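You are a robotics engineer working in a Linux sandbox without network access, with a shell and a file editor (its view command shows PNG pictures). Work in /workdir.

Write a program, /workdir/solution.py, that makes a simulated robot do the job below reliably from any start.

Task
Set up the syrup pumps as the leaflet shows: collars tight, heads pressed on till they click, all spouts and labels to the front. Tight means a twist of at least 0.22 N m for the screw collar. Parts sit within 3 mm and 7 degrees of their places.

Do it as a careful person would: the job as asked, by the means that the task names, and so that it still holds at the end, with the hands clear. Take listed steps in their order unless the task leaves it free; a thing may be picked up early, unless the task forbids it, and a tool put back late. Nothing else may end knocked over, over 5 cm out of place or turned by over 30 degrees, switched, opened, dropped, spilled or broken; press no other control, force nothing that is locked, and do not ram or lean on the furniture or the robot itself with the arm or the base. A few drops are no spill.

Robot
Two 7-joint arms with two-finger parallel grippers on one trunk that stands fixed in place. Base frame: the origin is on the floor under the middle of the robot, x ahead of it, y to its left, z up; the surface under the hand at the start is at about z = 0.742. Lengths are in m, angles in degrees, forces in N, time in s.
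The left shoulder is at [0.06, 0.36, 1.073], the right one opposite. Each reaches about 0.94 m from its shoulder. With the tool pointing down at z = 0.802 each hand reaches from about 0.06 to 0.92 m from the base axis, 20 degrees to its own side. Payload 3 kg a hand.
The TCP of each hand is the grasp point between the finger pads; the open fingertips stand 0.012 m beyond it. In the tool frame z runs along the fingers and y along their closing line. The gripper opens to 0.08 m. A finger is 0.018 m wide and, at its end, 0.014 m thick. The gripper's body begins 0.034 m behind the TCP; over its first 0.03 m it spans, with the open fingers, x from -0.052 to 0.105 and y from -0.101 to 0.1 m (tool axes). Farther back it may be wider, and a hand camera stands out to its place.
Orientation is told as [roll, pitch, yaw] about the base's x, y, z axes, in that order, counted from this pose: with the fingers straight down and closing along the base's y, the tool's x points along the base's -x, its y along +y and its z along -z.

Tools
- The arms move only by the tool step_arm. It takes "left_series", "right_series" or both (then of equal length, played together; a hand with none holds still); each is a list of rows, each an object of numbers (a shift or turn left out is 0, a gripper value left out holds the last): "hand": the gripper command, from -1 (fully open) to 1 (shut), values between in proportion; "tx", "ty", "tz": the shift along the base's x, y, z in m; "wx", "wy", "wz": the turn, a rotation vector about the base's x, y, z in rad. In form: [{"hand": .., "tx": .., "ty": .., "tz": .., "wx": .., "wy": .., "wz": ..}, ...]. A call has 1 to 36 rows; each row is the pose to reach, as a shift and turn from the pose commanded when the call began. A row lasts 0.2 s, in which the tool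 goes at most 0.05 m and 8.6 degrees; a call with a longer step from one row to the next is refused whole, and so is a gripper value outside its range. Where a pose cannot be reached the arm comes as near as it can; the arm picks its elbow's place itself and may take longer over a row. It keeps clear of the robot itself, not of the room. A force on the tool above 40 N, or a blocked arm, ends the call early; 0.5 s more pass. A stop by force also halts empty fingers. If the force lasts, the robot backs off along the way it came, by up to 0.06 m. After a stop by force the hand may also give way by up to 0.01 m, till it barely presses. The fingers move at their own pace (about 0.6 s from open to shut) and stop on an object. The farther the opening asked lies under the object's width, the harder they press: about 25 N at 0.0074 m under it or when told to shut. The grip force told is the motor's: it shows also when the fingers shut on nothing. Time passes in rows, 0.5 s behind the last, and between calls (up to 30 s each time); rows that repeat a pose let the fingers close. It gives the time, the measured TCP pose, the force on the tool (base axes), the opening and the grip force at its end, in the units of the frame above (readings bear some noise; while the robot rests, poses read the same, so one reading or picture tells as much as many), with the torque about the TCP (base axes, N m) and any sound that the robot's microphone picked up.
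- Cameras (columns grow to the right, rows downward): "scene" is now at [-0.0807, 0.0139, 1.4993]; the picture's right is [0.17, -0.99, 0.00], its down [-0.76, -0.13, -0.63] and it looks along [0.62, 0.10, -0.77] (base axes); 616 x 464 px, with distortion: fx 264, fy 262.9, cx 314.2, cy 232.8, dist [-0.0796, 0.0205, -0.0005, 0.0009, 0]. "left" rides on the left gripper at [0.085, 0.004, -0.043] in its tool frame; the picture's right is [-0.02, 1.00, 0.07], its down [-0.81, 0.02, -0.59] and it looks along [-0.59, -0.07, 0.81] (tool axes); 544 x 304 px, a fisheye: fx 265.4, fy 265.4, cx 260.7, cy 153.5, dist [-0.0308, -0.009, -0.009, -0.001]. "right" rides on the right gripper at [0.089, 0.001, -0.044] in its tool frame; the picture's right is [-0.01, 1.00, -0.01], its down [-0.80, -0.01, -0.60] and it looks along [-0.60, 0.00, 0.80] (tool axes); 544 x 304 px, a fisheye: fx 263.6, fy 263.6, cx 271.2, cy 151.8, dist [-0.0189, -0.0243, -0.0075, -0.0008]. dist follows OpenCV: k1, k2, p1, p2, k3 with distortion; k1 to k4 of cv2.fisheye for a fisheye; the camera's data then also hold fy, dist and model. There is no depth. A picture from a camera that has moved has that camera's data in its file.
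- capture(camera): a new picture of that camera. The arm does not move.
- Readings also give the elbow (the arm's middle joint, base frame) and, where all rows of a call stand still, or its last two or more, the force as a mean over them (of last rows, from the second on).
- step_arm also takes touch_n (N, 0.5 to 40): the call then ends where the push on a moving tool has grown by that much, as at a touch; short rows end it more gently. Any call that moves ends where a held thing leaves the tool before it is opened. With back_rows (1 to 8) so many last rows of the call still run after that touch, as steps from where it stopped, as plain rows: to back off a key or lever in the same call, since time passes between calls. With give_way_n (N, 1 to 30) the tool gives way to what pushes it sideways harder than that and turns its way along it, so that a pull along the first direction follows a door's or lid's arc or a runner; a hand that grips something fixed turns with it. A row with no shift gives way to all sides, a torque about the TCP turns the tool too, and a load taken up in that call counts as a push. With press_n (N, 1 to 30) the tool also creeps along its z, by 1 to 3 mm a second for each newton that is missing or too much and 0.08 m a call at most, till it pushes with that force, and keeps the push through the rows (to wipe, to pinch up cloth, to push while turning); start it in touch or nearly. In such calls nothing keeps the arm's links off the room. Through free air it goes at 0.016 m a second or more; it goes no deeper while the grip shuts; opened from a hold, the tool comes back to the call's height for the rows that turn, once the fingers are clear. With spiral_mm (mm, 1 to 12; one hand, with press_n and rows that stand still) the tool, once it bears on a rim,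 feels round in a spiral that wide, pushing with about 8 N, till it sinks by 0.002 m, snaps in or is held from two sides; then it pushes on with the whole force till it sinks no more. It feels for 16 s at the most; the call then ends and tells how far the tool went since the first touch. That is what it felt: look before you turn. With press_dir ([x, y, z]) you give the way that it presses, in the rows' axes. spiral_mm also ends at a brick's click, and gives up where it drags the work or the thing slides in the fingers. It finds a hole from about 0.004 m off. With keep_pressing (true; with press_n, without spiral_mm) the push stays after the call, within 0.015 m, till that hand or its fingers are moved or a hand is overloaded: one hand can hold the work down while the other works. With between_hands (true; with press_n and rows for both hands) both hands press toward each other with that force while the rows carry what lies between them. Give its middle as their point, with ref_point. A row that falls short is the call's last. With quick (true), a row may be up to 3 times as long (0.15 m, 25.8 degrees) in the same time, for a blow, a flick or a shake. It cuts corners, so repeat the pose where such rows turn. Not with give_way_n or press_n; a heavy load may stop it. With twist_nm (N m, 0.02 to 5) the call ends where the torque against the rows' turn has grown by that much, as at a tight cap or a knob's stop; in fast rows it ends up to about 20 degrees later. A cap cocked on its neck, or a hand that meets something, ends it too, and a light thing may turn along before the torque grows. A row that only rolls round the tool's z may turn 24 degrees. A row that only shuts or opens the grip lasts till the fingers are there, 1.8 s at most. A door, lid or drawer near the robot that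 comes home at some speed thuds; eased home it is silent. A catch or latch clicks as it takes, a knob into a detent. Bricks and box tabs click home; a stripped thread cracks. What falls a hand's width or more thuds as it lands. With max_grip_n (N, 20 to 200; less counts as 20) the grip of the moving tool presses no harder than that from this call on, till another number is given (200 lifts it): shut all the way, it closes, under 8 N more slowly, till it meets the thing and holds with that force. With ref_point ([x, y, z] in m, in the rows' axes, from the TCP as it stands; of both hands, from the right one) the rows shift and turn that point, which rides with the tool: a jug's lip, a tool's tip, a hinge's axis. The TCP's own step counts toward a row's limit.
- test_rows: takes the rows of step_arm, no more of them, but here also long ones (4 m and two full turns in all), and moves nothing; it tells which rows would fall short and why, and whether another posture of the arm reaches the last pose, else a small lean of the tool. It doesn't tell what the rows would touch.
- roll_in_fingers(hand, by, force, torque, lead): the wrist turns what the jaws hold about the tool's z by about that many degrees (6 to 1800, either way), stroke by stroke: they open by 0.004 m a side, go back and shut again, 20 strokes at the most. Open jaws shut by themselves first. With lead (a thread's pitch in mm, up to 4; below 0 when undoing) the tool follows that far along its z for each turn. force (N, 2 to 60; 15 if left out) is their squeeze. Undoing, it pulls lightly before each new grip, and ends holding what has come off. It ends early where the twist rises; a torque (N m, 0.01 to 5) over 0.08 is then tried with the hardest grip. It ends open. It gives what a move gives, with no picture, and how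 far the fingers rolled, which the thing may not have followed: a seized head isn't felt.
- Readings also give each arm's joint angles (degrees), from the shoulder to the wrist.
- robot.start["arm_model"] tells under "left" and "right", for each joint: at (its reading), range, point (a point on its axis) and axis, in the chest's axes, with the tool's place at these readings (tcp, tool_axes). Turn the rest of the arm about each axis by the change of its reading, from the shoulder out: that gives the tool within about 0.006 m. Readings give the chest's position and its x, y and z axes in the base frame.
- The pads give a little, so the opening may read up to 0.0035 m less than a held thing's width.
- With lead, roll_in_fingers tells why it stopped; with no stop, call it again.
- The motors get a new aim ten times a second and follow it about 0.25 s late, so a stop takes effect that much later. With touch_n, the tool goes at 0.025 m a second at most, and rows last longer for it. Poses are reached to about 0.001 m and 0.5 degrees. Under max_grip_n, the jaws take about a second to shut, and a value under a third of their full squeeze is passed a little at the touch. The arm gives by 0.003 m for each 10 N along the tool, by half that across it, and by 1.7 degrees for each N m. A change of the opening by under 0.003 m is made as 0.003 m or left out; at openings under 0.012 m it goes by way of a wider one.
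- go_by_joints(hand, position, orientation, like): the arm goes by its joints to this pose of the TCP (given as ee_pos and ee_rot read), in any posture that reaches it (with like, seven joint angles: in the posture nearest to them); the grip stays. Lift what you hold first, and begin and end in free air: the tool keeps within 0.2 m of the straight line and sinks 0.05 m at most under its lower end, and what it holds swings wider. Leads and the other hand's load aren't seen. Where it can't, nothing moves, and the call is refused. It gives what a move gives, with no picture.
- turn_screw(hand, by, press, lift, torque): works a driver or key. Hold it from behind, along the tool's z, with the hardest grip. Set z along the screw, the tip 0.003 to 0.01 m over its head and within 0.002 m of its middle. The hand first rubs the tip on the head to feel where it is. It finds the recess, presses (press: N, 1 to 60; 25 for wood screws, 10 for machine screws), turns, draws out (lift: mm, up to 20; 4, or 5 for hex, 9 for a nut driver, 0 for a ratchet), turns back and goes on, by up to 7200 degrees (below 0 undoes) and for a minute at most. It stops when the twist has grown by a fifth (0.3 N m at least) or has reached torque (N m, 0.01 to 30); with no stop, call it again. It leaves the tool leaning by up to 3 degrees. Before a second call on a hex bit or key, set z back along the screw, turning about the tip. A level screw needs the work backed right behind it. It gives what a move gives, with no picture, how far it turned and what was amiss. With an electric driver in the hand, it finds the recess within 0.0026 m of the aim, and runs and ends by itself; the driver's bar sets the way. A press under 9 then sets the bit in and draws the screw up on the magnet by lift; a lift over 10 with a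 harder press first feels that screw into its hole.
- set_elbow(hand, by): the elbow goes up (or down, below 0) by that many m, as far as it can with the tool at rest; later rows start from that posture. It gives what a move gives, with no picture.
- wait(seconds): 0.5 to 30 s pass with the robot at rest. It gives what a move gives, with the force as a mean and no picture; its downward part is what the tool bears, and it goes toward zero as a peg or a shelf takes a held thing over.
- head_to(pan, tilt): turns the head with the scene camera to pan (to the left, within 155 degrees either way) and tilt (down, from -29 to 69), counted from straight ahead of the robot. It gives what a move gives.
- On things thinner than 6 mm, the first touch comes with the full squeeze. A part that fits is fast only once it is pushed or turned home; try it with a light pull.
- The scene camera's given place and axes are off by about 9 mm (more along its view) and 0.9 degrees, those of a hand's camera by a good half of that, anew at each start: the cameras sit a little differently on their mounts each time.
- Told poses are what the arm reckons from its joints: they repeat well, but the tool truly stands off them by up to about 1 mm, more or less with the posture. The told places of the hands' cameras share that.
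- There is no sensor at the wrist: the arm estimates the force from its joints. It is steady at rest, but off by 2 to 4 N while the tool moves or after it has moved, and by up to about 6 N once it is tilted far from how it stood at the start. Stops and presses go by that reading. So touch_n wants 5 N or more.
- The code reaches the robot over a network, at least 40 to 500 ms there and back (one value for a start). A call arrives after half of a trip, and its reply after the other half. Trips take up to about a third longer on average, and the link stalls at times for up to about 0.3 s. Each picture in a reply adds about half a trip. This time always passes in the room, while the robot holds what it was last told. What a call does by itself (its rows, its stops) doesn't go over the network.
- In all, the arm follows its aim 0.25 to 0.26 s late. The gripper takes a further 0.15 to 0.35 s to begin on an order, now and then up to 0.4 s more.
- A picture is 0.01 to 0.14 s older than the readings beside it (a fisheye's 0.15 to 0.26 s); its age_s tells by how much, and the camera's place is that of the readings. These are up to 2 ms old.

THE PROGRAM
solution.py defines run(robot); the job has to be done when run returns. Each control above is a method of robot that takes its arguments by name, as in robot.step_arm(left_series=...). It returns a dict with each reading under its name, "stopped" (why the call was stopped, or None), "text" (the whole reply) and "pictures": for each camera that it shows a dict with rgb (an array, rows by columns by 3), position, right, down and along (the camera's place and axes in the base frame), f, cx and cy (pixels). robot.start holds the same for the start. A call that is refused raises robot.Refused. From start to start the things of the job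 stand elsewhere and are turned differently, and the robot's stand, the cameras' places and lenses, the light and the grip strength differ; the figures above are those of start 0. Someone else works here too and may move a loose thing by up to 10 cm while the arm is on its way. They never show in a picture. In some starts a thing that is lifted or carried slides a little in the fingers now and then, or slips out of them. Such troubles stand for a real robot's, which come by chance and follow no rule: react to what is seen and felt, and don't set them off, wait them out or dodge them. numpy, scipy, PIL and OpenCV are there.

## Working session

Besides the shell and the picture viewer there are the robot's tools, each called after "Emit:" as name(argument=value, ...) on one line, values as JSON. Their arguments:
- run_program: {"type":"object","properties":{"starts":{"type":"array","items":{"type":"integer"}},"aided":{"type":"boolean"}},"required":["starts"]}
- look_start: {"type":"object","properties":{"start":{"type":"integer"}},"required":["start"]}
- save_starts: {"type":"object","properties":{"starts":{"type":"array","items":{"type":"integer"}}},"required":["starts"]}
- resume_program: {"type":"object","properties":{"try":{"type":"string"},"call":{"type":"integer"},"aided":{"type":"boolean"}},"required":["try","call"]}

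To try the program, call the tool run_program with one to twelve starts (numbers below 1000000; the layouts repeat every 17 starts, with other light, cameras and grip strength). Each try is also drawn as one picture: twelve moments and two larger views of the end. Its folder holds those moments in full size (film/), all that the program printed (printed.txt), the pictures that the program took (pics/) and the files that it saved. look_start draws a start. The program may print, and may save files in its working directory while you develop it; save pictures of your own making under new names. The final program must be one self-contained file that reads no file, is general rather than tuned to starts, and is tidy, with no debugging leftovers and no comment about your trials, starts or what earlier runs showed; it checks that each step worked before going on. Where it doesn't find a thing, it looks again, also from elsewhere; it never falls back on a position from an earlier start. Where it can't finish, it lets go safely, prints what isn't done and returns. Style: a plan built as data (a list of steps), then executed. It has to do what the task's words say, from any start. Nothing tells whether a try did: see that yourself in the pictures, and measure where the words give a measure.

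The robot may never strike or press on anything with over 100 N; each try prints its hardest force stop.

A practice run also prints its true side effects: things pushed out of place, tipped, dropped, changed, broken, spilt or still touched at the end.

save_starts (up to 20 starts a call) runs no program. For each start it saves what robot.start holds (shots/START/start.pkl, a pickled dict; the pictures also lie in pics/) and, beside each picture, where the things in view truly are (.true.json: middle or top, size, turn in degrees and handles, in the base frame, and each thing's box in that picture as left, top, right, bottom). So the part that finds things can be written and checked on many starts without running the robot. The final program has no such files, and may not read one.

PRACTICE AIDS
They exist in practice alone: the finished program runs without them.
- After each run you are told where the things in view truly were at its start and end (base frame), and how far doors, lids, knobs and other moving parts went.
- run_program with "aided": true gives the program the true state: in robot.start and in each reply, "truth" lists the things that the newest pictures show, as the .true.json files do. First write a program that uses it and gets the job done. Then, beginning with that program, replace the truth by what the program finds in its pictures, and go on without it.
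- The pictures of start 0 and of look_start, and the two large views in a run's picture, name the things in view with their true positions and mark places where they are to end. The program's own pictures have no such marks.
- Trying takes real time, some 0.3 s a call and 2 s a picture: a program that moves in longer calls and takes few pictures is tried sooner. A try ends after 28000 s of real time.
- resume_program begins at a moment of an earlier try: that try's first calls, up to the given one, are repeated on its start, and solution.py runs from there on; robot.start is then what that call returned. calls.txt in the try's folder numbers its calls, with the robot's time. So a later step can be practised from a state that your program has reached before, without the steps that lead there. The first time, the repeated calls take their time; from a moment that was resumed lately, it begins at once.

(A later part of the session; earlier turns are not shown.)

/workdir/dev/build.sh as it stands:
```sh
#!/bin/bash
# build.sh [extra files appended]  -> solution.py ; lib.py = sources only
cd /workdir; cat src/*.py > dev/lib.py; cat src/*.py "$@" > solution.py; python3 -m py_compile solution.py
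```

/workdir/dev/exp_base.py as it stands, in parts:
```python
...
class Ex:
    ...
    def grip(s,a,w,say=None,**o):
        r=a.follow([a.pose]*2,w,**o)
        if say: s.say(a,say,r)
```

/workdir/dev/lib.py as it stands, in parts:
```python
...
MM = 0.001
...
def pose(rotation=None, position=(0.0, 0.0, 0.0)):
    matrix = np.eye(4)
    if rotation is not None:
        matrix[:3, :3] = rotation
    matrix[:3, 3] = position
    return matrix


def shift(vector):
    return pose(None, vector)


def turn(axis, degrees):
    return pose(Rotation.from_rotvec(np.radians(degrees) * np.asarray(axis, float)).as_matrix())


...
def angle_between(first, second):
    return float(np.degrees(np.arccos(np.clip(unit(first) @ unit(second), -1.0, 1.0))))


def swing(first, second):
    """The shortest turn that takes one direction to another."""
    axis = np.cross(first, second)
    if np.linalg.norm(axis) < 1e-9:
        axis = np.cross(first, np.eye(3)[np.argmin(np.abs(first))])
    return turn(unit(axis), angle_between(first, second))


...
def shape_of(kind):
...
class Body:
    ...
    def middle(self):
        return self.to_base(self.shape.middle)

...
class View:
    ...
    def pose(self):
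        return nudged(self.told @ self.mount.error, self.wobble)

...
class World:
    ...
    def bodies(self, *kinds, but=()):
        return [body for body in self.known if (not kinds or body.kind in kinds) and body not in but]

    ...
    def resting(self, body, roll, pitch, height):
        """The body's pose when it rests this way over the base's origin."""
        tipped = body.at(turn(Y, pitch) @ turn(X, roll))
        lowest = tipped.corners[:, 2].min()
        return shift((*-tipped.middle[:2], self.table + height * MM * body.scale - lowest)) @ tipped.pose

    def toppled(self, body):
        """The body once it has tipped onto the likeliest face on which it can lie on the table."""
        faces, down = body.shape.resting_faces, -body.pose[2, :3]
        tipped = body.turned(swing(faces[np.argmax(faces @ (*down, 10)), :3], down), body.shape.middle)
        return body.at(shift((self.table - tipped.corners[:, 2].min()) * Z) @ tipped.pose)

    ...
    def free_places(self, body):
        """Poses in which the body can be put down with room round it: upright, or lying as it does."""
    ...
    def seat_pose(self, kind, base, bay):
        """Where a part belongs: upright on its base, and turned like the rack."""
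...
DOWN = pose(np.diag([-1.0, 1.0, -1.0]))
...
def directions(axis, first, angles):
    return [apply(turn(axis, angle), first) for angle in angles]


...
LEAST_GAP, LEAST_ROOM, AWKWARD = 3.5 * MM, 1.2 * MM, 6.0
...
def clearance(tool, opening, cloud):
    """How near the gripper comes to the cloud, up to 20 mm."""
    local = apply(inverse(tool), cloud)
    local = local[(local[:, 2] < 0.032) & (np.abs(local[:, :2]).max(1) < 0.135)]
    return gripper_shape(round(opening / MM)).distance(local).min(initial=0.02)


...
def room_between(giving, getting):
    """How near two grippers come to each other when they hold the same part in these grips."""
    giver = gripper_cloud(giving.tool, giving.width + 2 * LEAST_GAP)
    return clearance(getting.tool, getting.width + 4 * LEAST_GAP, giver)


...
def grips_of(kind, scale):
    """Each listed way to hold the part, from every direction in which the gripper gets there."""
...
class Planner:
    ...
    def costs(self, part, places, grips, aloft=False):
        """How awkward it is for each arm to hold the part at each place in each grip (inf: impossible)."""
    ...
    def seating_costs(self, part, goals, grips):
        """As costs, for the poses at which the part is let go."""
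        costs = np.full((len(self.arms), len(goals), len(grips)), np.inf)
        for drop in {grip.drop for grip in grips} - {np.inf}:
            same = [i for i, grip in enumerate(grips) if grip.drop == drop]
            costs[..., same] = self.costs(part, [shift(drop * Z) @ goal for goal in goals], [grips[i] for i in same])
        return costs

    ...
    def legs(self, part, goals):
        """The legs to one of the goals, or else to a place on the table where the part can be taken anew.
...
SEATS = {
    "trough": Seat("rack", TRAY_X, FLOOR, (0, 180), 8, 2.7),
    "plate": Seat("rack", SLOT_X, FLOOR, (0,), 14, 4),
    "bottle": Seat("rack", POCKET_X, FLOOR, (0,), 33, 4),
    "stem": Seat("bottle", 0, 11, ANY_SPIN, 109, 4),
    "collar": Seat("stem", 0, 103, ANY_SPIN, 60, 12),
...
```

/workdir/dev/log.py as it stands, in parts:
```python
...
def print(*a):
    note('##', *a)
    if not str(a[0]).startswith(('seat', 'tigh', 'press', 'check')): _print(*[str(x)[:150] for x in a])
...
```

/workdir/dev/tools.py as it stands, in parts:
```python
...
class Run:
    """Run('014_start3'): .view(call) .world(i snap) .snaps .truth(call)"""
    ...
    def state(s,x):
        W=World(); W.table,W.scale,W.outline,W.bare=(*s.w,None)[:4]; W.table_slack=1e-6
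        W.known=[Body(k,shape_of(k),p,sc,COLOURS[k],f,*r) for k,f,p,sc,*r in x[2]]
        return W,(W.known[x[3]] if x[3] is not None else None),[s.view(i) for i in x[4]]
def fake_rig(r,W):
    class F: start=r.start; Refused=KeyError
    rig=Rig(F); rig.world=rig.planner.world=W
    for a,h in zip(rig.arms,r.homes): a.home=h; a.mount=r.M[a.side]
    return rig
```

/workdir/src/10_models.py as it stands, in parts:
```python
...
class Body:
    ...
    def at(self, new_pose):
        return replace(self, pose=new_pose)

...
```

```bash
cd /workdir; sed -n 20,45p src/10_models.py; dev/p <<'E'
r=Run('034_start57'); W,p,v=r.at(591,'find_print'); rig=fake_rig(r,W); P=rig.planner
goal=W.seat_pose('plate',W.bodies('rack')[0],2); goals=[goal]
grips = grips_of(p.kind, p.scale); own=np.array([g.cost for g in grips])
taking=P.costs(p,[p.pose],grips)+own; seating=P.seating_costs(p,goals,grips)
print(p.pose.round(2)); print((taking+seating).min(),(2*taking+seating).min())
rests=W.free_places(p); resting=P.costs(p,rests,grips)
onward=(resting+own+seating.min(1,keepdims=True)).min((0,2),keepdims=True)
t=taking+resting+onward; a,b,c=np.unravel_index(t.argmin(),t.shape); print(t.min(),taking[a,0,c],resting[a,b,c],onward[0,b,0]); print(rests[b].round(2))
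o=(resting+own+seating.min(1,keepdims=True))[:,b]; a2,c2=np.unravel_index(o.argmin(),o.shape); print(a2,grips[c2].width,resting[a2,b,c2],seating[a2,0,c2],taking[a2,0,c2])
E
```

```text
        for y in BAYS:
            pieces += walls(POCKET_X, y, 33.2, 33.2, 2.7, (FLOOR, POCKET_TOP))
            pieces += walls(SLOT_X, y, 6.1, 30, 2.2, (FLOOR, SLOT_TOP))
        return Shape(pieces, 5.0)
    return Shape(*{
        "trough": ([box(23, 106.7, (0, 3)), *walls(0, 0, 25.9, 109.6, 3, (1.8, 19))], 4.0),
        "plate": ([box(2.7, 25.8, (0, 37.3))], 2.0),
        "bottle": ([rounded_square((26, 5, 0), (28.1, 6.2, 3), (28.1, 6.2, 92), (26, 6.2, 97), (16.5, 16, 103)),
                    lathe((16.5, 100), (16.5, 118.5))], 4.0),
        "stem": ([lathe((2.9, 0), (2.9, 66), sides=12), lathe((3, 63), (10.7, 79), (10.7, 109)),
                  lathe((15.6, 108.5), (15.6, 112)), lathe((7.1, 111), (7.1, 143.3)),
                  lathe((3.5, 143), (3.5, 152), (2.8, 154.7), sides=12)], 2.5),
        "collar": ([lathe((21, 0), (22.3, 1.2), (22.3, 18.7), (21.2, 20.3), sides=40)], 3.0),
        "head": ([lathe((10.4, 0), (11.4, 1), (11.4, 21)),
                  lathe((15.5, 19.3), (16.7, 20.5), (16.7, 25.6), (15.5, 26.7), sides=32),
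                  rod((0, 0, 20.2), (-69.6, 0, 17.1), 4), rod((-68.1, 0, 17.6), (-77, 0, 9.3), 4)], 2.5),
        "leaflet": ([[(x, y, z) for x, z in ((0, 0), (144, 265), (170, 0)) for y in (-210, 210)]], 12.0),
        "leaflet foot": ([box((0, 40), 210, (0, 6))], 8.0),
        "stand": ([box(41.3, 94, (0, 5)), box(25, (84, 94), (5, 110)), box(25, (-94, -84), (5, 110)),
                   box(25, 94, (109, 115))], 6.0),
        "holder": ([box(20.4, 114.6, (0, 5)), box((3.6, 20.4), 114.6, (0, 17)),
                    box((-20.4, -3.6), 114.6, (0, 17))], 5.0),
        "board": ([box(30.6, 79, (0, 12.5))], 5.0),
    }[kind])


[[ 0.99  0.    0.16  0.45]
 [-0.16 -0.    0.99 -0.18]
 [ 0.   -1.   -0.    0.76]
 [ 0.    0.    0.    1.  ]]
inf inf
inf inf 0.0 0.8278432488441467
[[ 1.    0.    0.    0.67]
 [ 0.    1.    0.   -0.07]
 [ 0.    0.    1.    0.74]
 [ 0.    0.    0.    1.  ]]
0 0.04741072441827522 0.0 0.8278432488441467 inf
```

```bash
cd /workdir && cp -r src tmp/src_ctx10 && dev/e <<'E'
sub('55','''    + [((0, 0, z), [Y], 51.6, depth, 1, 0) for z in (10, 18.6) for depth in (10.7, 13)],''','''    + [((0, 0, z), [Y], 51.6, depth, 1, 0) for z in (10, 18.6) for depth in (10.7, 13)]
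    + [((0, y, 8), [X], 5.2, 5, 2, np.inf) for y in (-19, 19)],''')
sub('55','''    + [((0, 0, 13.3), [Z], 26.7, depth, 1, np.inf) for depth in (9, 12)]
''','''    + [((0, 0, 13.3), [Z], 26.7, depth, 1, np.inf) for depth in (9, 12)] + [((0, 0, 6), [X, Y], 22.8, 6, 2, np.inf)]
''')
E
cat > tmp/th.py <<'E'
import sys; sys.path.insert(0,'/workdir/dev')
from tools import *
for kind in sys.argv[1:]:
  r=Run('025_start18'); W,p,v=r.at(1421,'remeasure'); rig=fake_rig(r,W); m=p.middle
  if kind!='head':
    W,_,_=r.state([x for x in r.snaps if x[1]=='step'][{'plate':1,'bottle':4,'stem':7,'collar':10,'trough':0}[kind]]); rig=fake_rig(r,W); p=W.bodies(kind)[0]; m=W.free_places(p)[0][:3,3]
  goal=W.seat_pose(kind,max(W.bodies(SEATS[kind].base),key=lambda b:b.middle[1]),0)
  for rest in {'head':[(75,-7),(180,0)],'plate':[(0,90),(0,-90),(180,0),(90,0),(-90,0)],'bottle':[(0,90),(90,0),(180,0)],'stem':[(0,83)],'collar':[(0,90)],'trough':[(0,90),(0,180)]}[kind]:
    for yaw in range(10,360,120):
      p.pose=shift(m*(1,1,0))@turn(Z,yaw)@W.resting(p,*rest,0); p.pose=W.toppled(p).pose; t=time.process_time()
      try: legs,ok=rig.planner.legs(p,[goal@turn(Z,s) for s in SEATS[kind].spins])
      except Trouble as e: print(e); continue
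      print(kind,rest,yaw,ok,[(l.arm.side[0],round(l.grip.width*1e3),round(angle_between((l.place@l.grip.tool)[:3,2],-Z))) for l in legs],'take',round(angle_between((p.pose@legs[0].grip.tool)[:3,2],-Z)),'up',legs[-1].place[2,2].round(1),len(legs)>1 and round(room_between(*[l.grip for l in legs])*1e3),'%.0fs'%(time.process_time()-t))
E
cat dev/par.sh; timeout 560 dev/par.sh tmp/th.py head plate
```

```text
#!/bin/bash
# par.sh script args... : splits args over two processes
export OMP_NUM_THREADS=1 OPENBLAS_NUM_THREADS=1; s=$1; shift; a=("$@"); h=$(( (${#a[@]}+1)/2 ))
python3 $s ${a[@]:0:$h} > tmp/o1 2>&1 & python3 $s ${a[@]:$h} > tmp/o2 2>&1; wait; cat tmp/o1; grep -q Traceback tmp/o1 || cat tmp/o2
head (75, -7) 10 True [('l', 26, 66), ('r', 32, 45)] take 27 up 1.0 9 6s
head (75, -7) 130 True [('l', 26, 66), ('r', 32, 45)] take 27 up 1.0 9 7s
head (75, -7) 250 True [('r', 26, 91), ('l', 32, 30)] take 27 up 1.0 10 7s
head (180, 0) 10 True [('l', 22, 69), ('r', 32, 45)] take 0 up 1.0 7 6s
head (180, 0) 130 True [('l', 22, 69), ('r', 32, 45)] take 0 up 1.0 7 5s
head (180, 0) 250 True [('l', 22, 69), ('r', 32, 45)] take 0 up 1.0 7 6s
plate (0, 90) 10 True [('r', 50, 61), ('l', 5, 0)] take 15 up 1.0 20 6s
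plate (0, 90) 130 True [('r', 50, 61), ('l', 5, 0)] take 15 up 1.0 18 6s
plate (0, 90) 250 False [('l', 50, 45), ('r', 5, 0)] take 0 up 1.0 11 5s
plate (0, -90) 10 True [('r', 50, 60), ('l', 5, 0)] take 0 up 1.0 11 5s
plate (0, -90) 130 True [('r', 50, 60), ('l', 5, 0)] take 0 up 1.0 11 5s
plate (0, -90) 250 True [('r', 50, 68), ('l', 5, 0)] take 15 up 1.0 20 6s
plate (180, 0) 10 True [('r', 50, 90), ('l', 5, 0)] take 0 up 1.0 20 13s
plate (180, 0) 130 True [('r', 50, 90), ('l', 5, 0)] take 0 up 1.0 20 13s
plate (180, 0) 250 True [('r', 50, 90), ('l', 5, 0)] take 0 up 1.0 20 14s
plate (90, 0) 10 True [('r', 5, 45), ('l', 5, 0)] take 0 up 1.0 11 5s
plate (90, 0) 130 True [('r', 5, 45), ('l', 5, 0)] take 0 up 1.0 11 9s
plate (90, 0) 250 True [('r', 5, 45), ('l', 5, 0)] take 0 up 1.0 11 5s
plate (-90, 0) 10 True [('r', 5, 45), ('l', 5, 0)] take 0 up 1.0 11 8s
plate (-90, 0) 130 True [('r', 5, 45), ('l', 5, 0)] take 0 up 1.0 8 5s
plate (-90, 0) 250 True [('r', 5, 45), ('l', 5, 0)] take 0 up 1.0 11 10s
```

```bash
cd /workdir; cat dev/resume.py; cat tmp/resume.txt; timeout 500 dev/par.sh tmp/th.py bottle stem collar trough; dev/L 034_start57 573 590 100 | head -5; sed -n '576,582p' runs/034_start57/calls.txt | cut -c1-80;  sed -n '1394,1398p' runs/034_start58/calls.txt | cut -c1-80
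```

```text
# ---- development resume harness: tmp/resume.txt holds lines "run call steps"; the one whose arm poses match is revived
_logged_run = run
def run(robot):
    cur = dict(robot.start); best = None
    for line in open('/workdir/tmp/resume.txt'):
        name, call, steps = line.split(); d = pickle.load(open(f'/workdir/runs/{name}/log.pkl', 'rb')); r = dict(d['start'])
        for l in d['log'][:int(call)]: r.update(l[2])
        miss = sum(np.linalg.norm(np.subtract(r[h + '_ee_pos'], cur.get(h + '_ee_pos', r[h + '_ee_pos']))) for h in SIDES) + abs(r['t'] - cur['t']) / 1000
        if best is None or miss < best[0]: best = miss, d, int(call), int(steps), r, name
    _, d, call, steps, r, name = best; note('resumed', name, call)
    snap = [x for x in d['snaps'] if x[0] <= call][-1]
    class Robot:
        start = d['start']; Refused = robot.Refused
        def __getattr__(s, n): return getattr(robot, n)
    def prepare(job):
        rig, W = job.rig, job.world; rig.link.readings.update(r); rig.link.call('wait', seconds=.5)
        W.table, W.scale, W.outline, W.bare = d['world']; W.table_slack = 1e-6
        W.known = [Body(k, shape_of(k), p, sc, COLOURS[k], f, *rest) for k, f, p, sc, *rest in snap[2]]
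        for a, h in zip(rig.arms, d['homes']): a.aim = a.pose; a.home = h; a.mount.error, a.mount.table_tint = d['mounts'][a.side]; a.mount.known = True
        job.chosen = {k: W.known[i] for k, i in snap[5].items()}
        current = [l for l in open(f'/workdir/runs/{name}/log.txt') if ' STEP ' in l and int(l[1:l.index(']')]) <= call][-1]
        plan = make_plan(FLAVOURS); first = [str(s) in current for s in plan].index(True)
        if snap[1] == 'recovered': job.part(plan[first].kind, plan[first].bay, plan[first].flavour).lost = True
        return plan[first:first + steps]
    Job.prepare = prepare
    _logged_run(Robot())
031_start49 224 1
bottle (0, 90) 10 False [('r', 54, 60)] take 30 up 1.0 False 3s
bottle (0, 90) 130 False [('r', 54, 30)] take 60 up 1.0 False 3s
bottle (0, 90) 250 False [('r', 54, 75)] take 15 up 1.0 False 3s
bottle (90, 0) 10 False [('r', 54, 0)] take 0 up 0.0 False 4s
bottle (90, 0) 130 False [('r', 54, 0)] take 0 up 0.0 False 3s
bottle (90, 0) 250 False [('r', 54, 0)] take 0 up 0.0 False 3s
bottle (180, 0) 10 False [('r', 55, 3)] take 3 up -1.0 False 13s
bottle (180, 0) 130 False [('r', 71, 9)] take 9 up -1.0 False 12s
bottle (180, 0) 250 False [('r', 72, 5)] take 5 up -1.0 False 13s
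stem (0, 83) 10 True [('r', 14, 60)] take 24 up 1.0 False 6s
stem (0, 83) 130 False [('r', 14, 7)] take 10 up 0.1 False 6s
stem (0, 83) 250 False [('r', 14, 7)] take 10 up 0.1 False 6s
collar (0, 90) 10 True [('l', 42, 90)] take 5 up 1.0 False 7s
collar (0, 90) 130 True [('l', 42, 75)] take 16 up 1.0 False 7s
collar (0, 90) 250 False [('r', 42, 5)] take 5 up -0.0 False 7s
trough (0, 90) 10 True [('r', 18, 55), ('l', 50, 15)] take 30 up 1.0 12 3s
trough (0, 90) 130 True [('r', 18, 47), ('l', 50, 15)] take 15 up 1.0 7 3s
trough (0, 90) 250 True [('r', 18, 76), ('l', 50, 15)] take 30 up 1.0 12 3s
trough (0, 180) 10 True [('r', 50, 90), ('l', 50, 0)] take 0 up 1.0 20 8s
trough (0, 180) 130 True [('r', 50, 90), ('l', 50, 0)] take 0 up 1.0 20 5s
trough (0, 180) 250 True [('r', 50, 90), ('l', 50, 0)] take 0 up 1.0 20 8s
[573] measure_load 0.53 0.53 0.54 max 0.59 moved 0.2 0.0 err 0.2 -0.8 -0.0 yaw -12 tilt 90/90
[587] remeasure True 0.73 0.74 moved 0.2 0.1 err 0.0 0.2 0.4 yaw 166 tilt 90/90
[589] find_print 0.68 0.13 0.04 0.09 moved 0.0 0.0 err 0.0 0.2 0.4 yaw 166 tilt 90/90
[589] legs [('left', 5, 2, 'lean', 0, [0.447, -0.177, 0.764])] False from [ 0.45 -0.16 0.764]
576 1488.8 s step_arm
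577 1490.5 s step_arm
578 1493.3 s step_arm
579 1496.3 s go_by_joints
580 1498.5 s step_arm
581 1498.8 s capture
582 1504.1 s go_by_joints
1394 3111.4 s step_arm
1395 3112.7 s step_arm
1396 3113.7 s step_arm
1397 3115.4 s step_arm
1398 3116.9 s go_by_joints
```

```bash
cd /workdir && cat > tmp/th2.py <<'E'
import sys; sys.path.insert(0,'/workdir/dev')
from tools import *
for kind in sys.argv[1:]:
  r=Run('025_start18'); W,_,_=r.state([x for x in r.snaps if x[1]=='step'][{'plate':1,'bottle':4,'stem':7,'collar':10,'trough':0,'head':16}[kind]]); rig=fake_rig(r,W); p=W.bodies(kind)[0]; m=W.free_places(p)[0][:3,3]
  for rest in {'head':[(75,-7),(180,0)],'plate':[(0,90),(0,-90),(180,0),(90,0),(-90,0)],'bottle':[(0,90),(90,0)],'stem':[(0,83)],'collar':[(0,90)],'trough':[(0,90),(0,180)]}[kind]:
    for bay,yaw in enumerate(range(10,360,120)):
      bases=sorted(W.bodies(SEATS[kind].base),key=lambda b:-b.middle[1]); goal=W.seat_pose(kind,bases[bay%len(bases)],bay)
      p.pose=shift(m*(1,1,0))@turn(Z,yaw)@W.resting(p,*rest,0); p.pose=W.toppled(p).pose; out=[]
      for i in range(4):
        try: legs,ok=rig.planner.legs(p,[goal@turn(Z,s) for s in SEATS[kind].spins])
        except Trouble as e: out.append(str(e)); break
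        out.append((len(legs),round(angle_between((p.pose@legs[0].grip.tool)[:3,2],-Z)),round(angle_between((legs[-1].place@legs[-1].grip.tool)[:3,2],-Z)))); p.pose=legs[-1].place
        if ok: break
      print(kind,rest,yaw,ok,out,flush=True)
E
timeout 560 dev/par.sh tmp/th2.py bottle stem collar
```

```text
bottle (0, 90) 10 True [(1, 30, 60), (1, 0, 0)]
bottle (0, 90) 130 True [(1, 45, 45)]
bottle (0, 90) 250 True [(1, 15, 75)]
bottle (90, 0) 10 True [(1, 0, 0), (1, 30, 60)]
bottle (90, 0) 130 True [(1, 0, 0), (1, 15, 75)]
bottle (90, 0) 250 False [(1, 0, 0), (1, 0, 0), (1, 0, 0), (1, 0, 0)]
stem (0, 83) 10 True [(1, 24, 60)]
stem (0, 83) 130 True [(1, 39, 45)]
stem (0, 83) 250 True [(1, 10, 90)]
collar (0, 90) 10 True [(1, 5, 90)]
collar (0, 90) 130 True [(1, 5, 90)]
collar (0, 90) 250 True [(1, 16, 75)]
```

```bash
cd /workdir && dev/e <<'E'
sub('55','onward = (resting + own + seating.min(1, keepdims=True))','onward = (2 * (resting + own) + seating.min(1, keepdims=True))')
E
timeout 560 dev/par.sh tmp/th2.py bottle stem collar head
```

```text
bottle (0, 90) 10 True [(1, 30, 60), (1, 0, 0)]
bottle (0, 90) 130 True [(1, 45, 45)]
bottle (0, 90) 250 True [(1, 15, 75)]
bottle (90, 0) 10 True [(1, 15, 75), (1, 0, 0)]
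bottle (90, 0) 130 True [(1, 45, 45), (1, 0, 0)]
bottle (90, 0) 250 True [(1, 15, 75), (1, 0, 0)]
stem (0, 83) 10 True [(1, 24, 60)]
stem (0, 83) 130 True [(1, 39, 45)]
stem (0, 83) 250 True [(1, 10, 90)]
collar (0, 90) 10 True [(1, 5, 90)]
collar (0, 90) 130 True [(1, 5, 90)]
collar (0, 90) 250 True [(1, 16, 75)]
head (75, -7) 10 True [(2, 17, 15)]
head (75, -7) 130 True [(2, 17, 15)]
head (75, -7) 250 True [(2, 17, 15)]
head (180, 0) 10 True [(2, 0, 0)]
head (180, 0) 130 True [(2, 0, 0)]
head (180, 0) 250 True [(2, 0, 0)]
```

```bash
cd /workdir && printf "034_start57 587 1\n034_start58 1440 1\n" > tmp/resume.txt && dev/build.sh dev/log.py dev/resume.py
```

```text
(no output)
```

Emit:
resume_program(try="034_start57", call=587, aided=true)

```text
start 57: the program ran to its end; ended at 1624 s after 47 calls; force stops 0; side effects: none; picture: runs/035_start57/film.png
truly, at the start (base frame, m): drip trough middle [0.403, 0.048, 0.749], turned -95.0 degrees; maple plate middle [0.44, -0.394, 0.762], turned 91.0 degrees; maple bottle middle [0.513, 0.22, 0.795], turned 96.0 degrees; pump stem middle [0.59, -0.214, 0.818], turned 34.0 degrees; berry plate middle [0.439, -0.25, 0.762], turned 89.0 degrees; berry bottle middle [0.591, 0.344, 0.795], turned 67.0 degrees; pump stem middle [0.582, -0.267, 0.818], turned -126.0 degrees; honey plate middle [0.439, -0.322, 0.762], turned 91.0 degrees; honey bottle middle [0.409, 0.217, 0.795], turned 25.0 degrees; pump stem middle [0.575, -0.321, 0.818], turned -161.0 degrees; screw collar middle [0.365, -0.103, 0.75], turned -126.0 degrees; pump head middle [0.704, 0.407, 0.752], turned -176.0 degrees; screw collar middle [0.365, -0.219, 0.75], turned 29.0 degrees; pump head middle [0.717, 0.299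, 0.763], turned 82.0 degrees; screw collar middle [0.351, -0.349, 0.75], turned -124.0 degrees; pump head middle [0.632, 0.169, 0.752], turned -115.0 degrees
truly, at the end (base frame, m): drip trough middle [0.499, 0.024, 0.755], turned -100.0 degrees; maple plate middle [0.55, 0.093, 0.763], turned -99.0 degrees; maple bottle middle [0.513, 0.22, 0.795], turned 96.0 degrees; pump stem middle [0.59, -0.214, 0.818], turned 34.0 degrees; berry plate middle [0.537, 0.018, 0.763], turned -100.0 degrees; berry bottle middle [0.591, 0.344, 0.795], turned 67.0 degrees; pump stem middle [0.582, -0.267, 0.818], turned -126.0 degrees; honey plate middle [0.524, -0.058, 0.763], turned -99.0 degrees; honey bottle middle [0.409, 0.217, 0.795], turned 25.0 degrees; pump stem middle [0.575, -0.321, 0.818], turned -161.0 degrees; screw collar middle [0.365, -0.103, 0.75], turned -126.0 degrees; pump head middle [0.704, 0.407, 0.752], turned -176.0 degrees; screw collar middle [0.365, -0.219, 0.75], turned 29.0 degrees; pump head middle [0.717, 0.299, 0.763], turned 82.0 degrees; screw collar middle [0.351, -0.349, 0.75], turned -124.0 degrees; pump head middle [0.632, 0.169, 0.752], turned -115.0 degrees
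All steps are done.
```

Emit:
resume_program(try="034_start58", call=1440, aided=true)

```text
start 58: the program ran to its end; ended at 5598 s after 1098 calls; force stops 0; side effects: ts bottle honey on the floor; picture: runs/036_start58/film.png
truly, at the start (base frame, m): drip trough middle [0.508, -0.015, 0.744], turned -107.0 degrees; maple plate middle [0.583, -0.485, 0.757], turned 107.0 degrees; maple bottle middle [0.773, 0.386, 0.79], turned -158.0 degrees; pump stem middle [0.817, -0.285, 0.812], turned 146.0 degrees; berry plate middle [0.541, -0.348, 0.757], turned 107.0 degrees; berry bottle middle [0.644, 0.105, 0.79], turned 54.0 degrees; pump stem middle [0.783, -0.327, 0.812], turned -55.0 degrees; honey plate middle [0.562, -0.417, 0.757], turned 107.0 degrees; honey bottle middle [0.623, 0.2, 0.79], turned -43.0 degrees; pump stem middle [0.749, -0.368, 0.812], turned 136.0 degrees; screw collar middle [0.492, -0.186, 0.745], turned -87.0 degrees; pump head middle [0.848, 0.208, 0.747], turned 63.0 degrees; screw collar middle [0.453, -0.303, 0.745], turned -144.0 degrees; pump head middle [0.792, 0.125, 0.759], turned -115.0 degrees; screw collar middle [0.395, -0.421, 0.745], turned 50.0 degrees; pump head middle [0.736, 0.076, 0.76], turned -82.0 degrees
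truly, at the end (base frame, m): drip trough middle [0.617, -0.091, 0.749], turned -103.0 degrees; maple plate middle [0.67, -0.024, 0.758], turned -103.0 degrees; maple bottle middle [0.716, -0.034, 0.795], turned -104.0 degrees; pump stem middle [0.817, -0.285, 0.812], turned 146.0 degrees; berry plate middle [0.653, -0.099, 0.758], turned -103.0 degrees; berry bottle middle [0.699, -0.109, 0.795], turned -104.0 degrees; pump stem middle [0.699, -0.109, 0.821], turned -27.0 degrees; honey plate middle [0.637, -0.173, 0.758], turned -102.0 degrees; honey bottle middle [0.772, -0.673, 0.021], turned -74.0 degrees; pump stem middle [0.716, -0.034, 0.821], turned 55.0 degrees; screw collar middle [0.699, -0.109, 0.848], turned 11.0 degrees; pump head middle [0.848, 0.208, 0.747], turned 63.0 degrees; screw collar middle [0.453, -0.303, 0.745], turned -144.0 degrees; pump head middle [0.793, 0.125, 0.759], turned -115.0 degrees; screw collar middle [0.716, -0.034, 0.848], turned -149.0 degrees; pump head middle [0.76, 0.3, 0.747], turned 31.0 degrees
Not done: seat the head (bay 1)
```

```bash
cd /workdir && dev/L 036_start58 0 200 180 | head -50
```

```text
[0] resumed 034_start58 1440
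[1] STEP seat head (bay 1) t 3211 cpu 2
[11] remeasure True 0.72 0.75 moved 0.2 0.1 err 0.1 -0.0 0.5 yaw -0 tilt 180/180
[11] legs [('left', 21, np.float64(0.0), 'rough', 7, [0.776, 0.276, 0.76])] False from [0.738 0.059 0.747]
[17] confirm True 0.64 0.65 0.67 moved 0.4 0.3 err 0.1 0.5 0.5 yaw -0 tilt 180/180
[23] measure_load 0.68 0.68 0.64 max 0.68 moved 0.2 0.5 err -0.1 -1.0 0.8 yaw 0 tilt 180/180
[40] remeasure True 0.78 0.8 moved 0.6 0.4 err 0.5 -0.2 0.5 yaw 0 tilt 180/180
[40] legs [('left', 21, 2, 'lean', 0, [0.777, 0.277, 0.76])] False from [0.76 0.3 0.747]
[44] confirm True 0.49 0.52 0.62 moved 0.2 0.1 err 0.3 -0.0 0.5 yaw 0 tilt 180/180
[49] measure_load 0.63 0.7 0.54 max 0.7 moved 0.5 1.0 err 0.6 -0.0 0.3 yaw 0 tilt 179/179
[66] remeasure True 0.78 0.8 moved 0.7 0.4 err 0.6 -0.4 0.5 yaw -0 tilt 180/180
[66] legs [('left', 21, 2, 'lean', 0, [0.776, 0.276, 0.76])] False from [0.761 0.3 0.747]
[70] confirm True 0.48 0.51 0.6 moved 0.3 0.1 err 0.4 -0.2 0.5 yaw -0 tilt 180/180
[75] measure_load 0.68 0.74 0.54 max 0.74 moved 0.3 0.9 err -0.3 -0.4 0.6 yaw 0 tilt 180/180
[77] step_arm left [0.7768 0.2768 0.7602] F [-1.0, 0.3, 2.9] stopped in row 9 touch
[92] remeasure True 0.8 0.81 moved 0.8 0.1 err 0.8 0.1 0.5 yaw -0 tilt 180/180
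[92] legs [('left', 21, 2, 'lean', 0, [0.776, 0.276, 0.76])] False from [0.761 0.3 0.747]
[96] confirm True 0.49 0.51 0.61 moved 0.2 0.0 err 0.7 0.2 0.5 yaw -0 tilt 180/180
[101] measure_load 0.68 0.71 0.5 max 0.71 moved 0.6 0.5 err -0.2 0.3 0.5 yaw -0 tilt 179/180
[103] step_arm left [0.7769 0.2759 0.7604] F [-1.5, 0.1, 3.5] stopped in row 9 touch
[118] remeasure True 0.78 0.8 moved 1.3 0.1 err 1.1 -0.8 0.5 yaw -0 tilt 180/180
[118] legs [('left', 21, 2, 'lean', 0, [0.776, 0.276, 0.76])] False from [0.761 0.299 0.747]
[122] confirm True 0.48 0.56 0.63 moved 0.4 0.1 err 0.7 -0.6 0.5 yaw -0 tilt 180/180
[127] measure_load 0.67 0.71 0.53 max 0.71 moved 0.7 1.1 err 0.6 0.4 0.3 yaw -0 tilt 180/180
[144] remeasure True 0.79 0.81 moved 0.4 0.0 err 0.9 -0.4 0.5 yaw -0 tilt 180/180
[144] legs [('left', 21, 2, 'lean', 0, [0.776, 0.276, 0.76])] False from [0.76 0.3 0.747]
[148] confirm True 0.48 0.52 0.62 moved 0.3 0.0 err 0.8 -0.2 0.5 yaw -0 tilt 180/180
[153] measure_load 0.65 0.69 0.53 max 0.69 moved 0.6 0.3 err 0.1 0.0 -0.6 yaw -0 tilt 180/180
[155] step_arm left [0.7771 0.2755 0.7601] F [-1.1, 0.4, 2.7] stopped in row 10 touch
[170] remeasure True 0.77 0.8 moved 0.3 0.1 err 0.3 -0.0 0.5 yaw -0 tilt 180/180
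[170] legs [('left', 21, 2, 'lean', 0, [0.776, 0.276, 0.76])] False from [0.76 0.3 0.747]
[174] confirm True 0.51 0.53 0.61 moved 0.3 0.1 err -0.0 0.1 0.5 yaw -0 tilt 180/180
[179] measure_load 0.66 0.69 0.51 max 0.69 moved 0.5 0.5 err 0.1 0.3 -0.0 yaw -0 tilt 179/180
[181] step_arm left [0.7763 0.2756 0.7605] F [-1.1, -0.4, 1.6] stopped in row 10 touch
[196] remeasure True 0.78 0.81 moved 0.9 0.0 err 0.2 0.1 0.5 yaw -0 tilt 180/180
[196] legs [('left', 21, 2, 'lean', 0, [0.776, 0.276, 0.76])] False from [0.76 0.299 0.747]
[200] confirm True 0.47 0.5 0.6 moved 0.3 0.1 err -0.1 0.2 0.5 yaw -0 tilt 180/180
```

```bash
cd /workdir && dev/L 034_start58 1756 1900 160 | grep -v step_arm | head -12; dev/p <<'E'
r=Run('034_start58'); W,p,v=r.at(1494,'remeasure'); rig=fake_rig(r,W); P=rig.planner
x=[x for x in r.snaps if x[0]<=1494][-1]; stem=W.known[x[5]['stem',0]]
for b in W.known: print(b.kind,b.middle.round(3),b.lost,end=' | ')
goals=[W.seat_pose('head',stem,0)]
grips = grips_of(p.kind, p.scale); own=np.array([g.cost for g in grips])
taking=P.costs(p,[p.pose],grips)+own; seating=P.seating_costs(p,goals,grips)
print(); print(p.scale,np.isfinite(taking).sum((1,2)),np.isfinite(seating).sum((1,2)))
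T=np.flatnonzero(np.isfinite(taking).any((0,1))); S=np.flatnonzero(np.isfinite(seating).any((0,1)))
R=np.array([[room_between(grips[i],grips[j]) for j in S] for i in T]); print((R.max(1)*1e3).round(1))
E
```

```text
[1756] recovered
[1756] STEP seat head (bay 2) t 4065 cpu 724
[1764] confirm True 0.75 0.75 0.83 moved 0.3 0.0 err 0.9 -0.1 -0.6 yaw 0 tilt 0/2
[1764] legs [('left', 30, 0, 'lean', 0, [0.699, -0.109, 0.882])] True from [0.794 0.125 0.758]
[1768] confirm True 0.58 0.57 0.72 moved 0.2 0.2 err 1.1 0.0 -0.6 yaw -0 tilt 0/2
[1771] INJECT head 131 0
[1772] ## seat head (bay 2): head was let fall
[1774] recovered
[1784] remeasure True 0.53 0.55 moved 0.1 4.0 err 0.2 0.4 0.0 yaw -0 tilt 0/0
[1801] search_for moved 146.0 179.9 err 0.7 -0.6 0.5 yaw 0 tilt 180/180
[1801] -> [0.743 0.115 0.747]
[1810] remeasure True 0.72 0.74 moved 0.5 0.0 err 0.4 -0.3 0.5 yaw 0 tilt 180/180
rack [ 0.662 -0.1    0.752] False | leaflet [1.008 0.02  0.873] False | bottle [0.624 0.2   0.846] True | bottle [ 0.699 -0.109  0.794] False | bottle [ 0.716 -0.034  0.794] False | stand [ 0.784 -0.327  0.788] False | holder [ 0.562 -0.417  0.743] False | board [0.813 0.12  0.741] False | trough [ 0.617 -0.091  0.749] False | plate [ 0.669 -0.023  0.757] False | plate [ 0.653 -0.099  0.757] False | plate [ 0.637 -0.173  0.757] False | stem [ 0.699 -0.109  0.821] False | stem [ 0.716 -0.034  0.821] False | stem [ 0.817 -0.285  0.812] False | collar [ 0.699 -0.109  0.847] False | collar [ 0.716 -0.034  0.847] False | collar [ 0.454 -0.303  0.745] False | head [0.76  0.3   0.747] False | head [0.849 0.208 0.747] False | head [0.794 0.125 0.758] False | 
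0.9115320425847803 [5 0] [21 28]
[1.6 1.6 0.4 0.4 1. ]
```

```bash
cd /workdir && dev/p <<'E'
sc=.9115; cloud=sc*shape_of('head').cloud
for z,depth in ((6,6),(4,6),(4,7)):
  for ang in (90,60,45,0):
    axis=directions(Z,Y,[ang])[0]
    print(z,depth,ang,[round(1e3*clearance(shift(np.array([0,0,z])*MM*sc)@swing(Y,axis)@turn(Y,t)@DOWN@shift(-depth*MM*Z),22.8*MM*sc+2*LEAST_GAP,cloud),1) for t in (150,165,180,195,210)])
E
```

```text
6 6 90 [np.float32(0.5), np.float32(1.7), np.float32(1.9), np.float32(1.7), np.float32(0.5)]
6 6 60 [np.float32(2.0), np.float32(3.6), np.float32(2.3), np.float32(1.0), np.float32(0.5)]
6 6 45 [np.float32(2.5), np.float32(3.4), np.float32(2.9), np.float32(2.0), np.float32(2.5)]
6 6 0 [np.float32(2.5), np.float32(3.4), np.float32(3.6), np.float32(3.4), np.float32(2.5)]
4 6 90 [np.float32(2.0), np.float32(3.4), np.float32(3.6), np.float32(3.4), np.float32(2.0)]
4 6 60 [np.float32(3.2), np.float32(3.6), np.float32(3.6), np.float32(1.8), np.float32(1.4)]
4 6 45 [np.float32(3.6), np.float32(3.6), np.float32(3.6), np.float32(2.6), np.float32(3.0)]
4 6 0 [np.float32(3.3), np.float32(3.6), np.float32(3.6), np.float32(3.6), np.float32(3.3)]
4 7 90 [np.float32(3.0), np.float32(3.6), np.float32(3.6), np.float32(3.6), np.float32(3.0)]
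4 7 60 [np.float32(3.6), np.float32(3.6), np.float32(3.6), np.float32(2.8), np.float32(1.6)]
4 7 45 [np.float32(3.6), np.float32(3.6), np.float32(3.6), np.float32(3.2), np.float32(3.0)]
4 7 0 [np.float32(3.6), np.float32(3.6), np.float32(3.6), np.float32(3.6), np.float32(3.6)]
```

```bash
cd /workdir && dev/e <<'E'
sub('55','''for depth in (9, 12)] + [((0, 0, 6), [X, Y], 22.8, 6, 2, np.inf)]
''','''for depth in (9, 12)]
    + [((0, 0, 4), directions(Z, Y, (0, 60, 90, 120)), 22.8, 6, 2, np.inf)]
''')
E
dev/p <<'E'
r=Run('034_start58')
for c in (1440,1494,1810):
  W,p,v=r.at(c,'remeasure'); rig=fake_rig(r,W); P=rig.planner
  x=[x for x in r.snaps if x[0]<=c][-1]; stem=W.known[x[5]['stem',0]]; t=time.process_time()
  legs,ok=P.legs(p,[W.seat_pose('head',stem,0)])
  print(ok,[(l.arm.side[0],round(l.grip.width*1e3),l.grip.rough,round(angle_between((l.place@l.grip.tool)[:3,2],-Z))) for l in legs],len(legs)>1 and round(room_between(*[l.grip for l in legs])*1e3),time.process_time()-t)
E
dev/build.sh dev/log.py dev/resume.py; grep -n "LIMIT" dev/log.py | head -3
```

```text
False [('l', 21, True, 7)] False 29.588921681000002
True [('l', 21, False, 90), ('r', 30, False, 0)] 13 17.128645847
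False [('l', 21, False, 0)] False 6.243099128999994
51:LIMIT = [450, 2400]; BEGAN = [0]
71:    if LIMIT and len(LOG) > LIMIT[1]: LIMIT.clear(); raise RuntimeError('dev budget')
72:    if LIMIT and len(LOG) - BEGAN[0] > LIMIT[0] and STEPS: BEGAN[0] = len(LOG); raise Budget()
```

Emit:
resume_program(try="034_start58", call=1440, aided=true)

```text
start 58: the program ran to its end; ended at 3391 s after 78 calls; force stops 0; side effects: ts bottle honey on the floor; picture: runs/037_start58/film.png
truly, at the start (base frame, m): drip trough middle [0.508, -0.015, 0.744], turned -107.0 degrees; maple plate middle [0.583, -0.485, 0.757], turned 107.0 degrees; maple bottle middle [0.773, 0.386, 0.79], turned -158.0 degrees; pump stem middle [0.817, -0.285, 0.812], turned 146.0 degrees; berry plate middle [0.541, -0.348, 0.757], turned 107.0 degrees; berry bottle middle [0.644, 0.105, 0.79], turned 54.0 degrees; pump stem middle [0.783, -0.327, 0.812], turned -55.0 degrees; honey plate middle [0.562, -0.417, 0.757], turned 107.0 degrees; honey bottle middle [0.623, 0.2, 0.79], turned -43.0 degrees; pump stem middle [0.749, -0.368, 0.812], turned 136.0 degrees; screw collar middle [0.492, -0.186, 0.745], turned -87.0 degrees; pump head middle [0.848, 0.208, 0.747], turned 63.0 degrees; screw collar middle [0.453, -0.303, 0.745], turned -144.0 degrees; pump head middle [0.792, 0.125, 0.759], turned -115.0 degrees; screw collar middle [0.395, -0.421, 0.745], turned 50.0 degrees; pump head middle [0.736, 0.076, 0.76], turned -82.0 degrees
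truly, at the end (base frame, m): drip trough middle [0.617, -0.091, 0.749], turned -103.0 degrees; maple plate middle [0.67, -0.024, 0.758], turned -103.0 degrees; maple bottle middle [0.716, -0.034, 0.795], turned -103.0 degrees; pump stem middle [0.817, -0.285, 0.812], turned 146.0 degrees; berry plate middle [0.653, -0.099, 0.758], turned -103.0 degrees; berry bottle middle [0.699, -0.109, 0.795], turned -104.0 degrees; pump stem middle [0.699, -0.109, 0.821], turned -27.0 degrees; honey plate middle [0.637, -0.173, 0.758], turned -102.0 degrees; honey bottle middle [0.772, -0.673, 0.021], turned -74.0 degrees; pump stem middle [0.716, -0.034, 0.821], turned 56.0 degrees; screw collar middle [0.699, -0.109, 0.848], turned 11.0 degrees; pump head middle [0.848, 0.208, 0.747], turned 63.0 degrees; screw collar middle [0.453, -0.303, 0.745], turned -144.0 degrees; pump head middle [0.793, 0.125, 0.759], turned -115.0 degrees; screw collar middle [0.716, -0.034, 0.848], turned -148.0 degrees; pump head middle [0.688, -0.028, 0.896], turned -103.0 degrees
All steps are done.
```

```bash
cd /workdir && dev/L 037_start58 0 200 160 | head -30
```

```text
[0] resumed 034_start58 1440
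[1] STEP seat head (bay 1) t 3211 cpu 1
[11] remeasure True 0.72 0.75 moved 0.3 0.0 err 0.1 -0.1 0.5 yaw -0 tilt 180/180
[11] legs [('left', 21, np.float64(0.0), 'rough', 7, [0.776, 0.276, 0.76])] False from [0.738 0.059 0.747]
[17] confirm True 0.63 0.65 0.7 moved 0.4 0.4 err -0.0 0.2 0.5 yaw -0 tilt 180/180
[23] measure_load 0.69 0.69 0.67 max 0.69 moved 0.1 0.4 err -0.0 -0.6 0.2 yaw 0 tilt 180/180
[40] remeasure True 0.8 0.83 moved 1.1 0.1 err 0.6 0.0 0.5 yaw -0 tilt 180/180
[40] legs [('left', 21, 2, 'lean', 90, [0.514, 0.012, 1.07]), ('right', 30, 0, 'lean', 0, [0.716, -0.034, 0.882])] True from [0.761 0.299 0.747]
[44] confirm True 0.71 0.73 0.82 moved 0.3 0.2 err 0.7 0.4 0.5 yaw -0 tilt 180/180
[49] measure_load 0.68 0.68 0.69 max 0.69 moved 0.3 1.0 err -0.1 0.8 -0.8 yaw 0 tilt 89/90
[55] measure_load 0.53 0.54 0.5 max 0.54 moved 0.4 0.6 err -0.1 1.4 -1.3 yaw -0 tilt 90/91
[64] measure_load 0.43 0.42 0.32 max 0.43 moved 0.3 0.2 err -0.1 0.3 -1.0 yaw 1 tilt 0/2
[68] step_arm right [ 0.7163 -0.0343 0.9111] F [-0.8, 0.9, 0.1] stopped in row 10 touch
[68] lowered [ 0.1 -0.1 6.3]
[69] step_arm right [ 0.7179 -0.0341 0.9022] F [-7.3, -2.8, 27.7] heard: snap
[78] ## All steps are done.
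[78] END cpu 35
```

```bash
cd /workdir && dev/build.sh && cat > dev/unused.py <<'E'
import ast,collections,re
src=open('/workdir/dev/lib.py').read(); t=ast.parse(src)
loads=collections.Counter(n.id for n in ast.walk(t) if isinstance(n,ast.Name) and isinstance(n.ctx,ast.Load))
attrs=collections.Counter(n.attr for n in ast.walk(t) if isinstance(n,ast.Attribute) and isinstance(n.ctx,ast.Load))
for n in ast.walk(t):
    if isinstance(n,(ast.FunctionDef,ast.ClassDef)) and not loads[n.name] and not attrs[n.name] and not n.name.startswith('__'): print('def',n.name,n.lineno)
    if isinstance(n,ast.alias) and not loads[(n.asname or n.name).split('.')[0]]: print('import',n.name)
    if isinstance(n,ast.Attribute) and isinstance(n.ctx,ast.Store) and not attrs[n.attr]: print('attr',n.attr,n.lineno)
for n in t.body:
    if isinstance(n,ast.Assign):
        for m in ast.walk(n.targets[0]):
            if isinstance(m,ast.Name) and not loads[m.id]: print('const',m.id,n.lineno)
for f in ast.walk(t):
    if isinstance(f,ast.FunctionDef):
        used={n.id for n in ast.walk(f) if isinstance(n,ast.Name) and isinstance(n.ctx,ast.Load)}
        for a in [a.arg for a in f.args.args]+[n.id for n in ast.walk(f) if isinstance(n,ast.Name) and isinstance(n.ctx,ast.Store)]:
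            if a not in used and a not in('_','self'): print('local',f.name,a)
print('long',[i+1 for i,l in enumerate(src.split('\n')) if len(l)>120],'lines',src.count('\n'))
E
python3 dev/unused.py; dev/build.sh dev/log.py
```

```text
def run 2359
def check 2294
const FLAVOURS 24
long [] lines 2372
```

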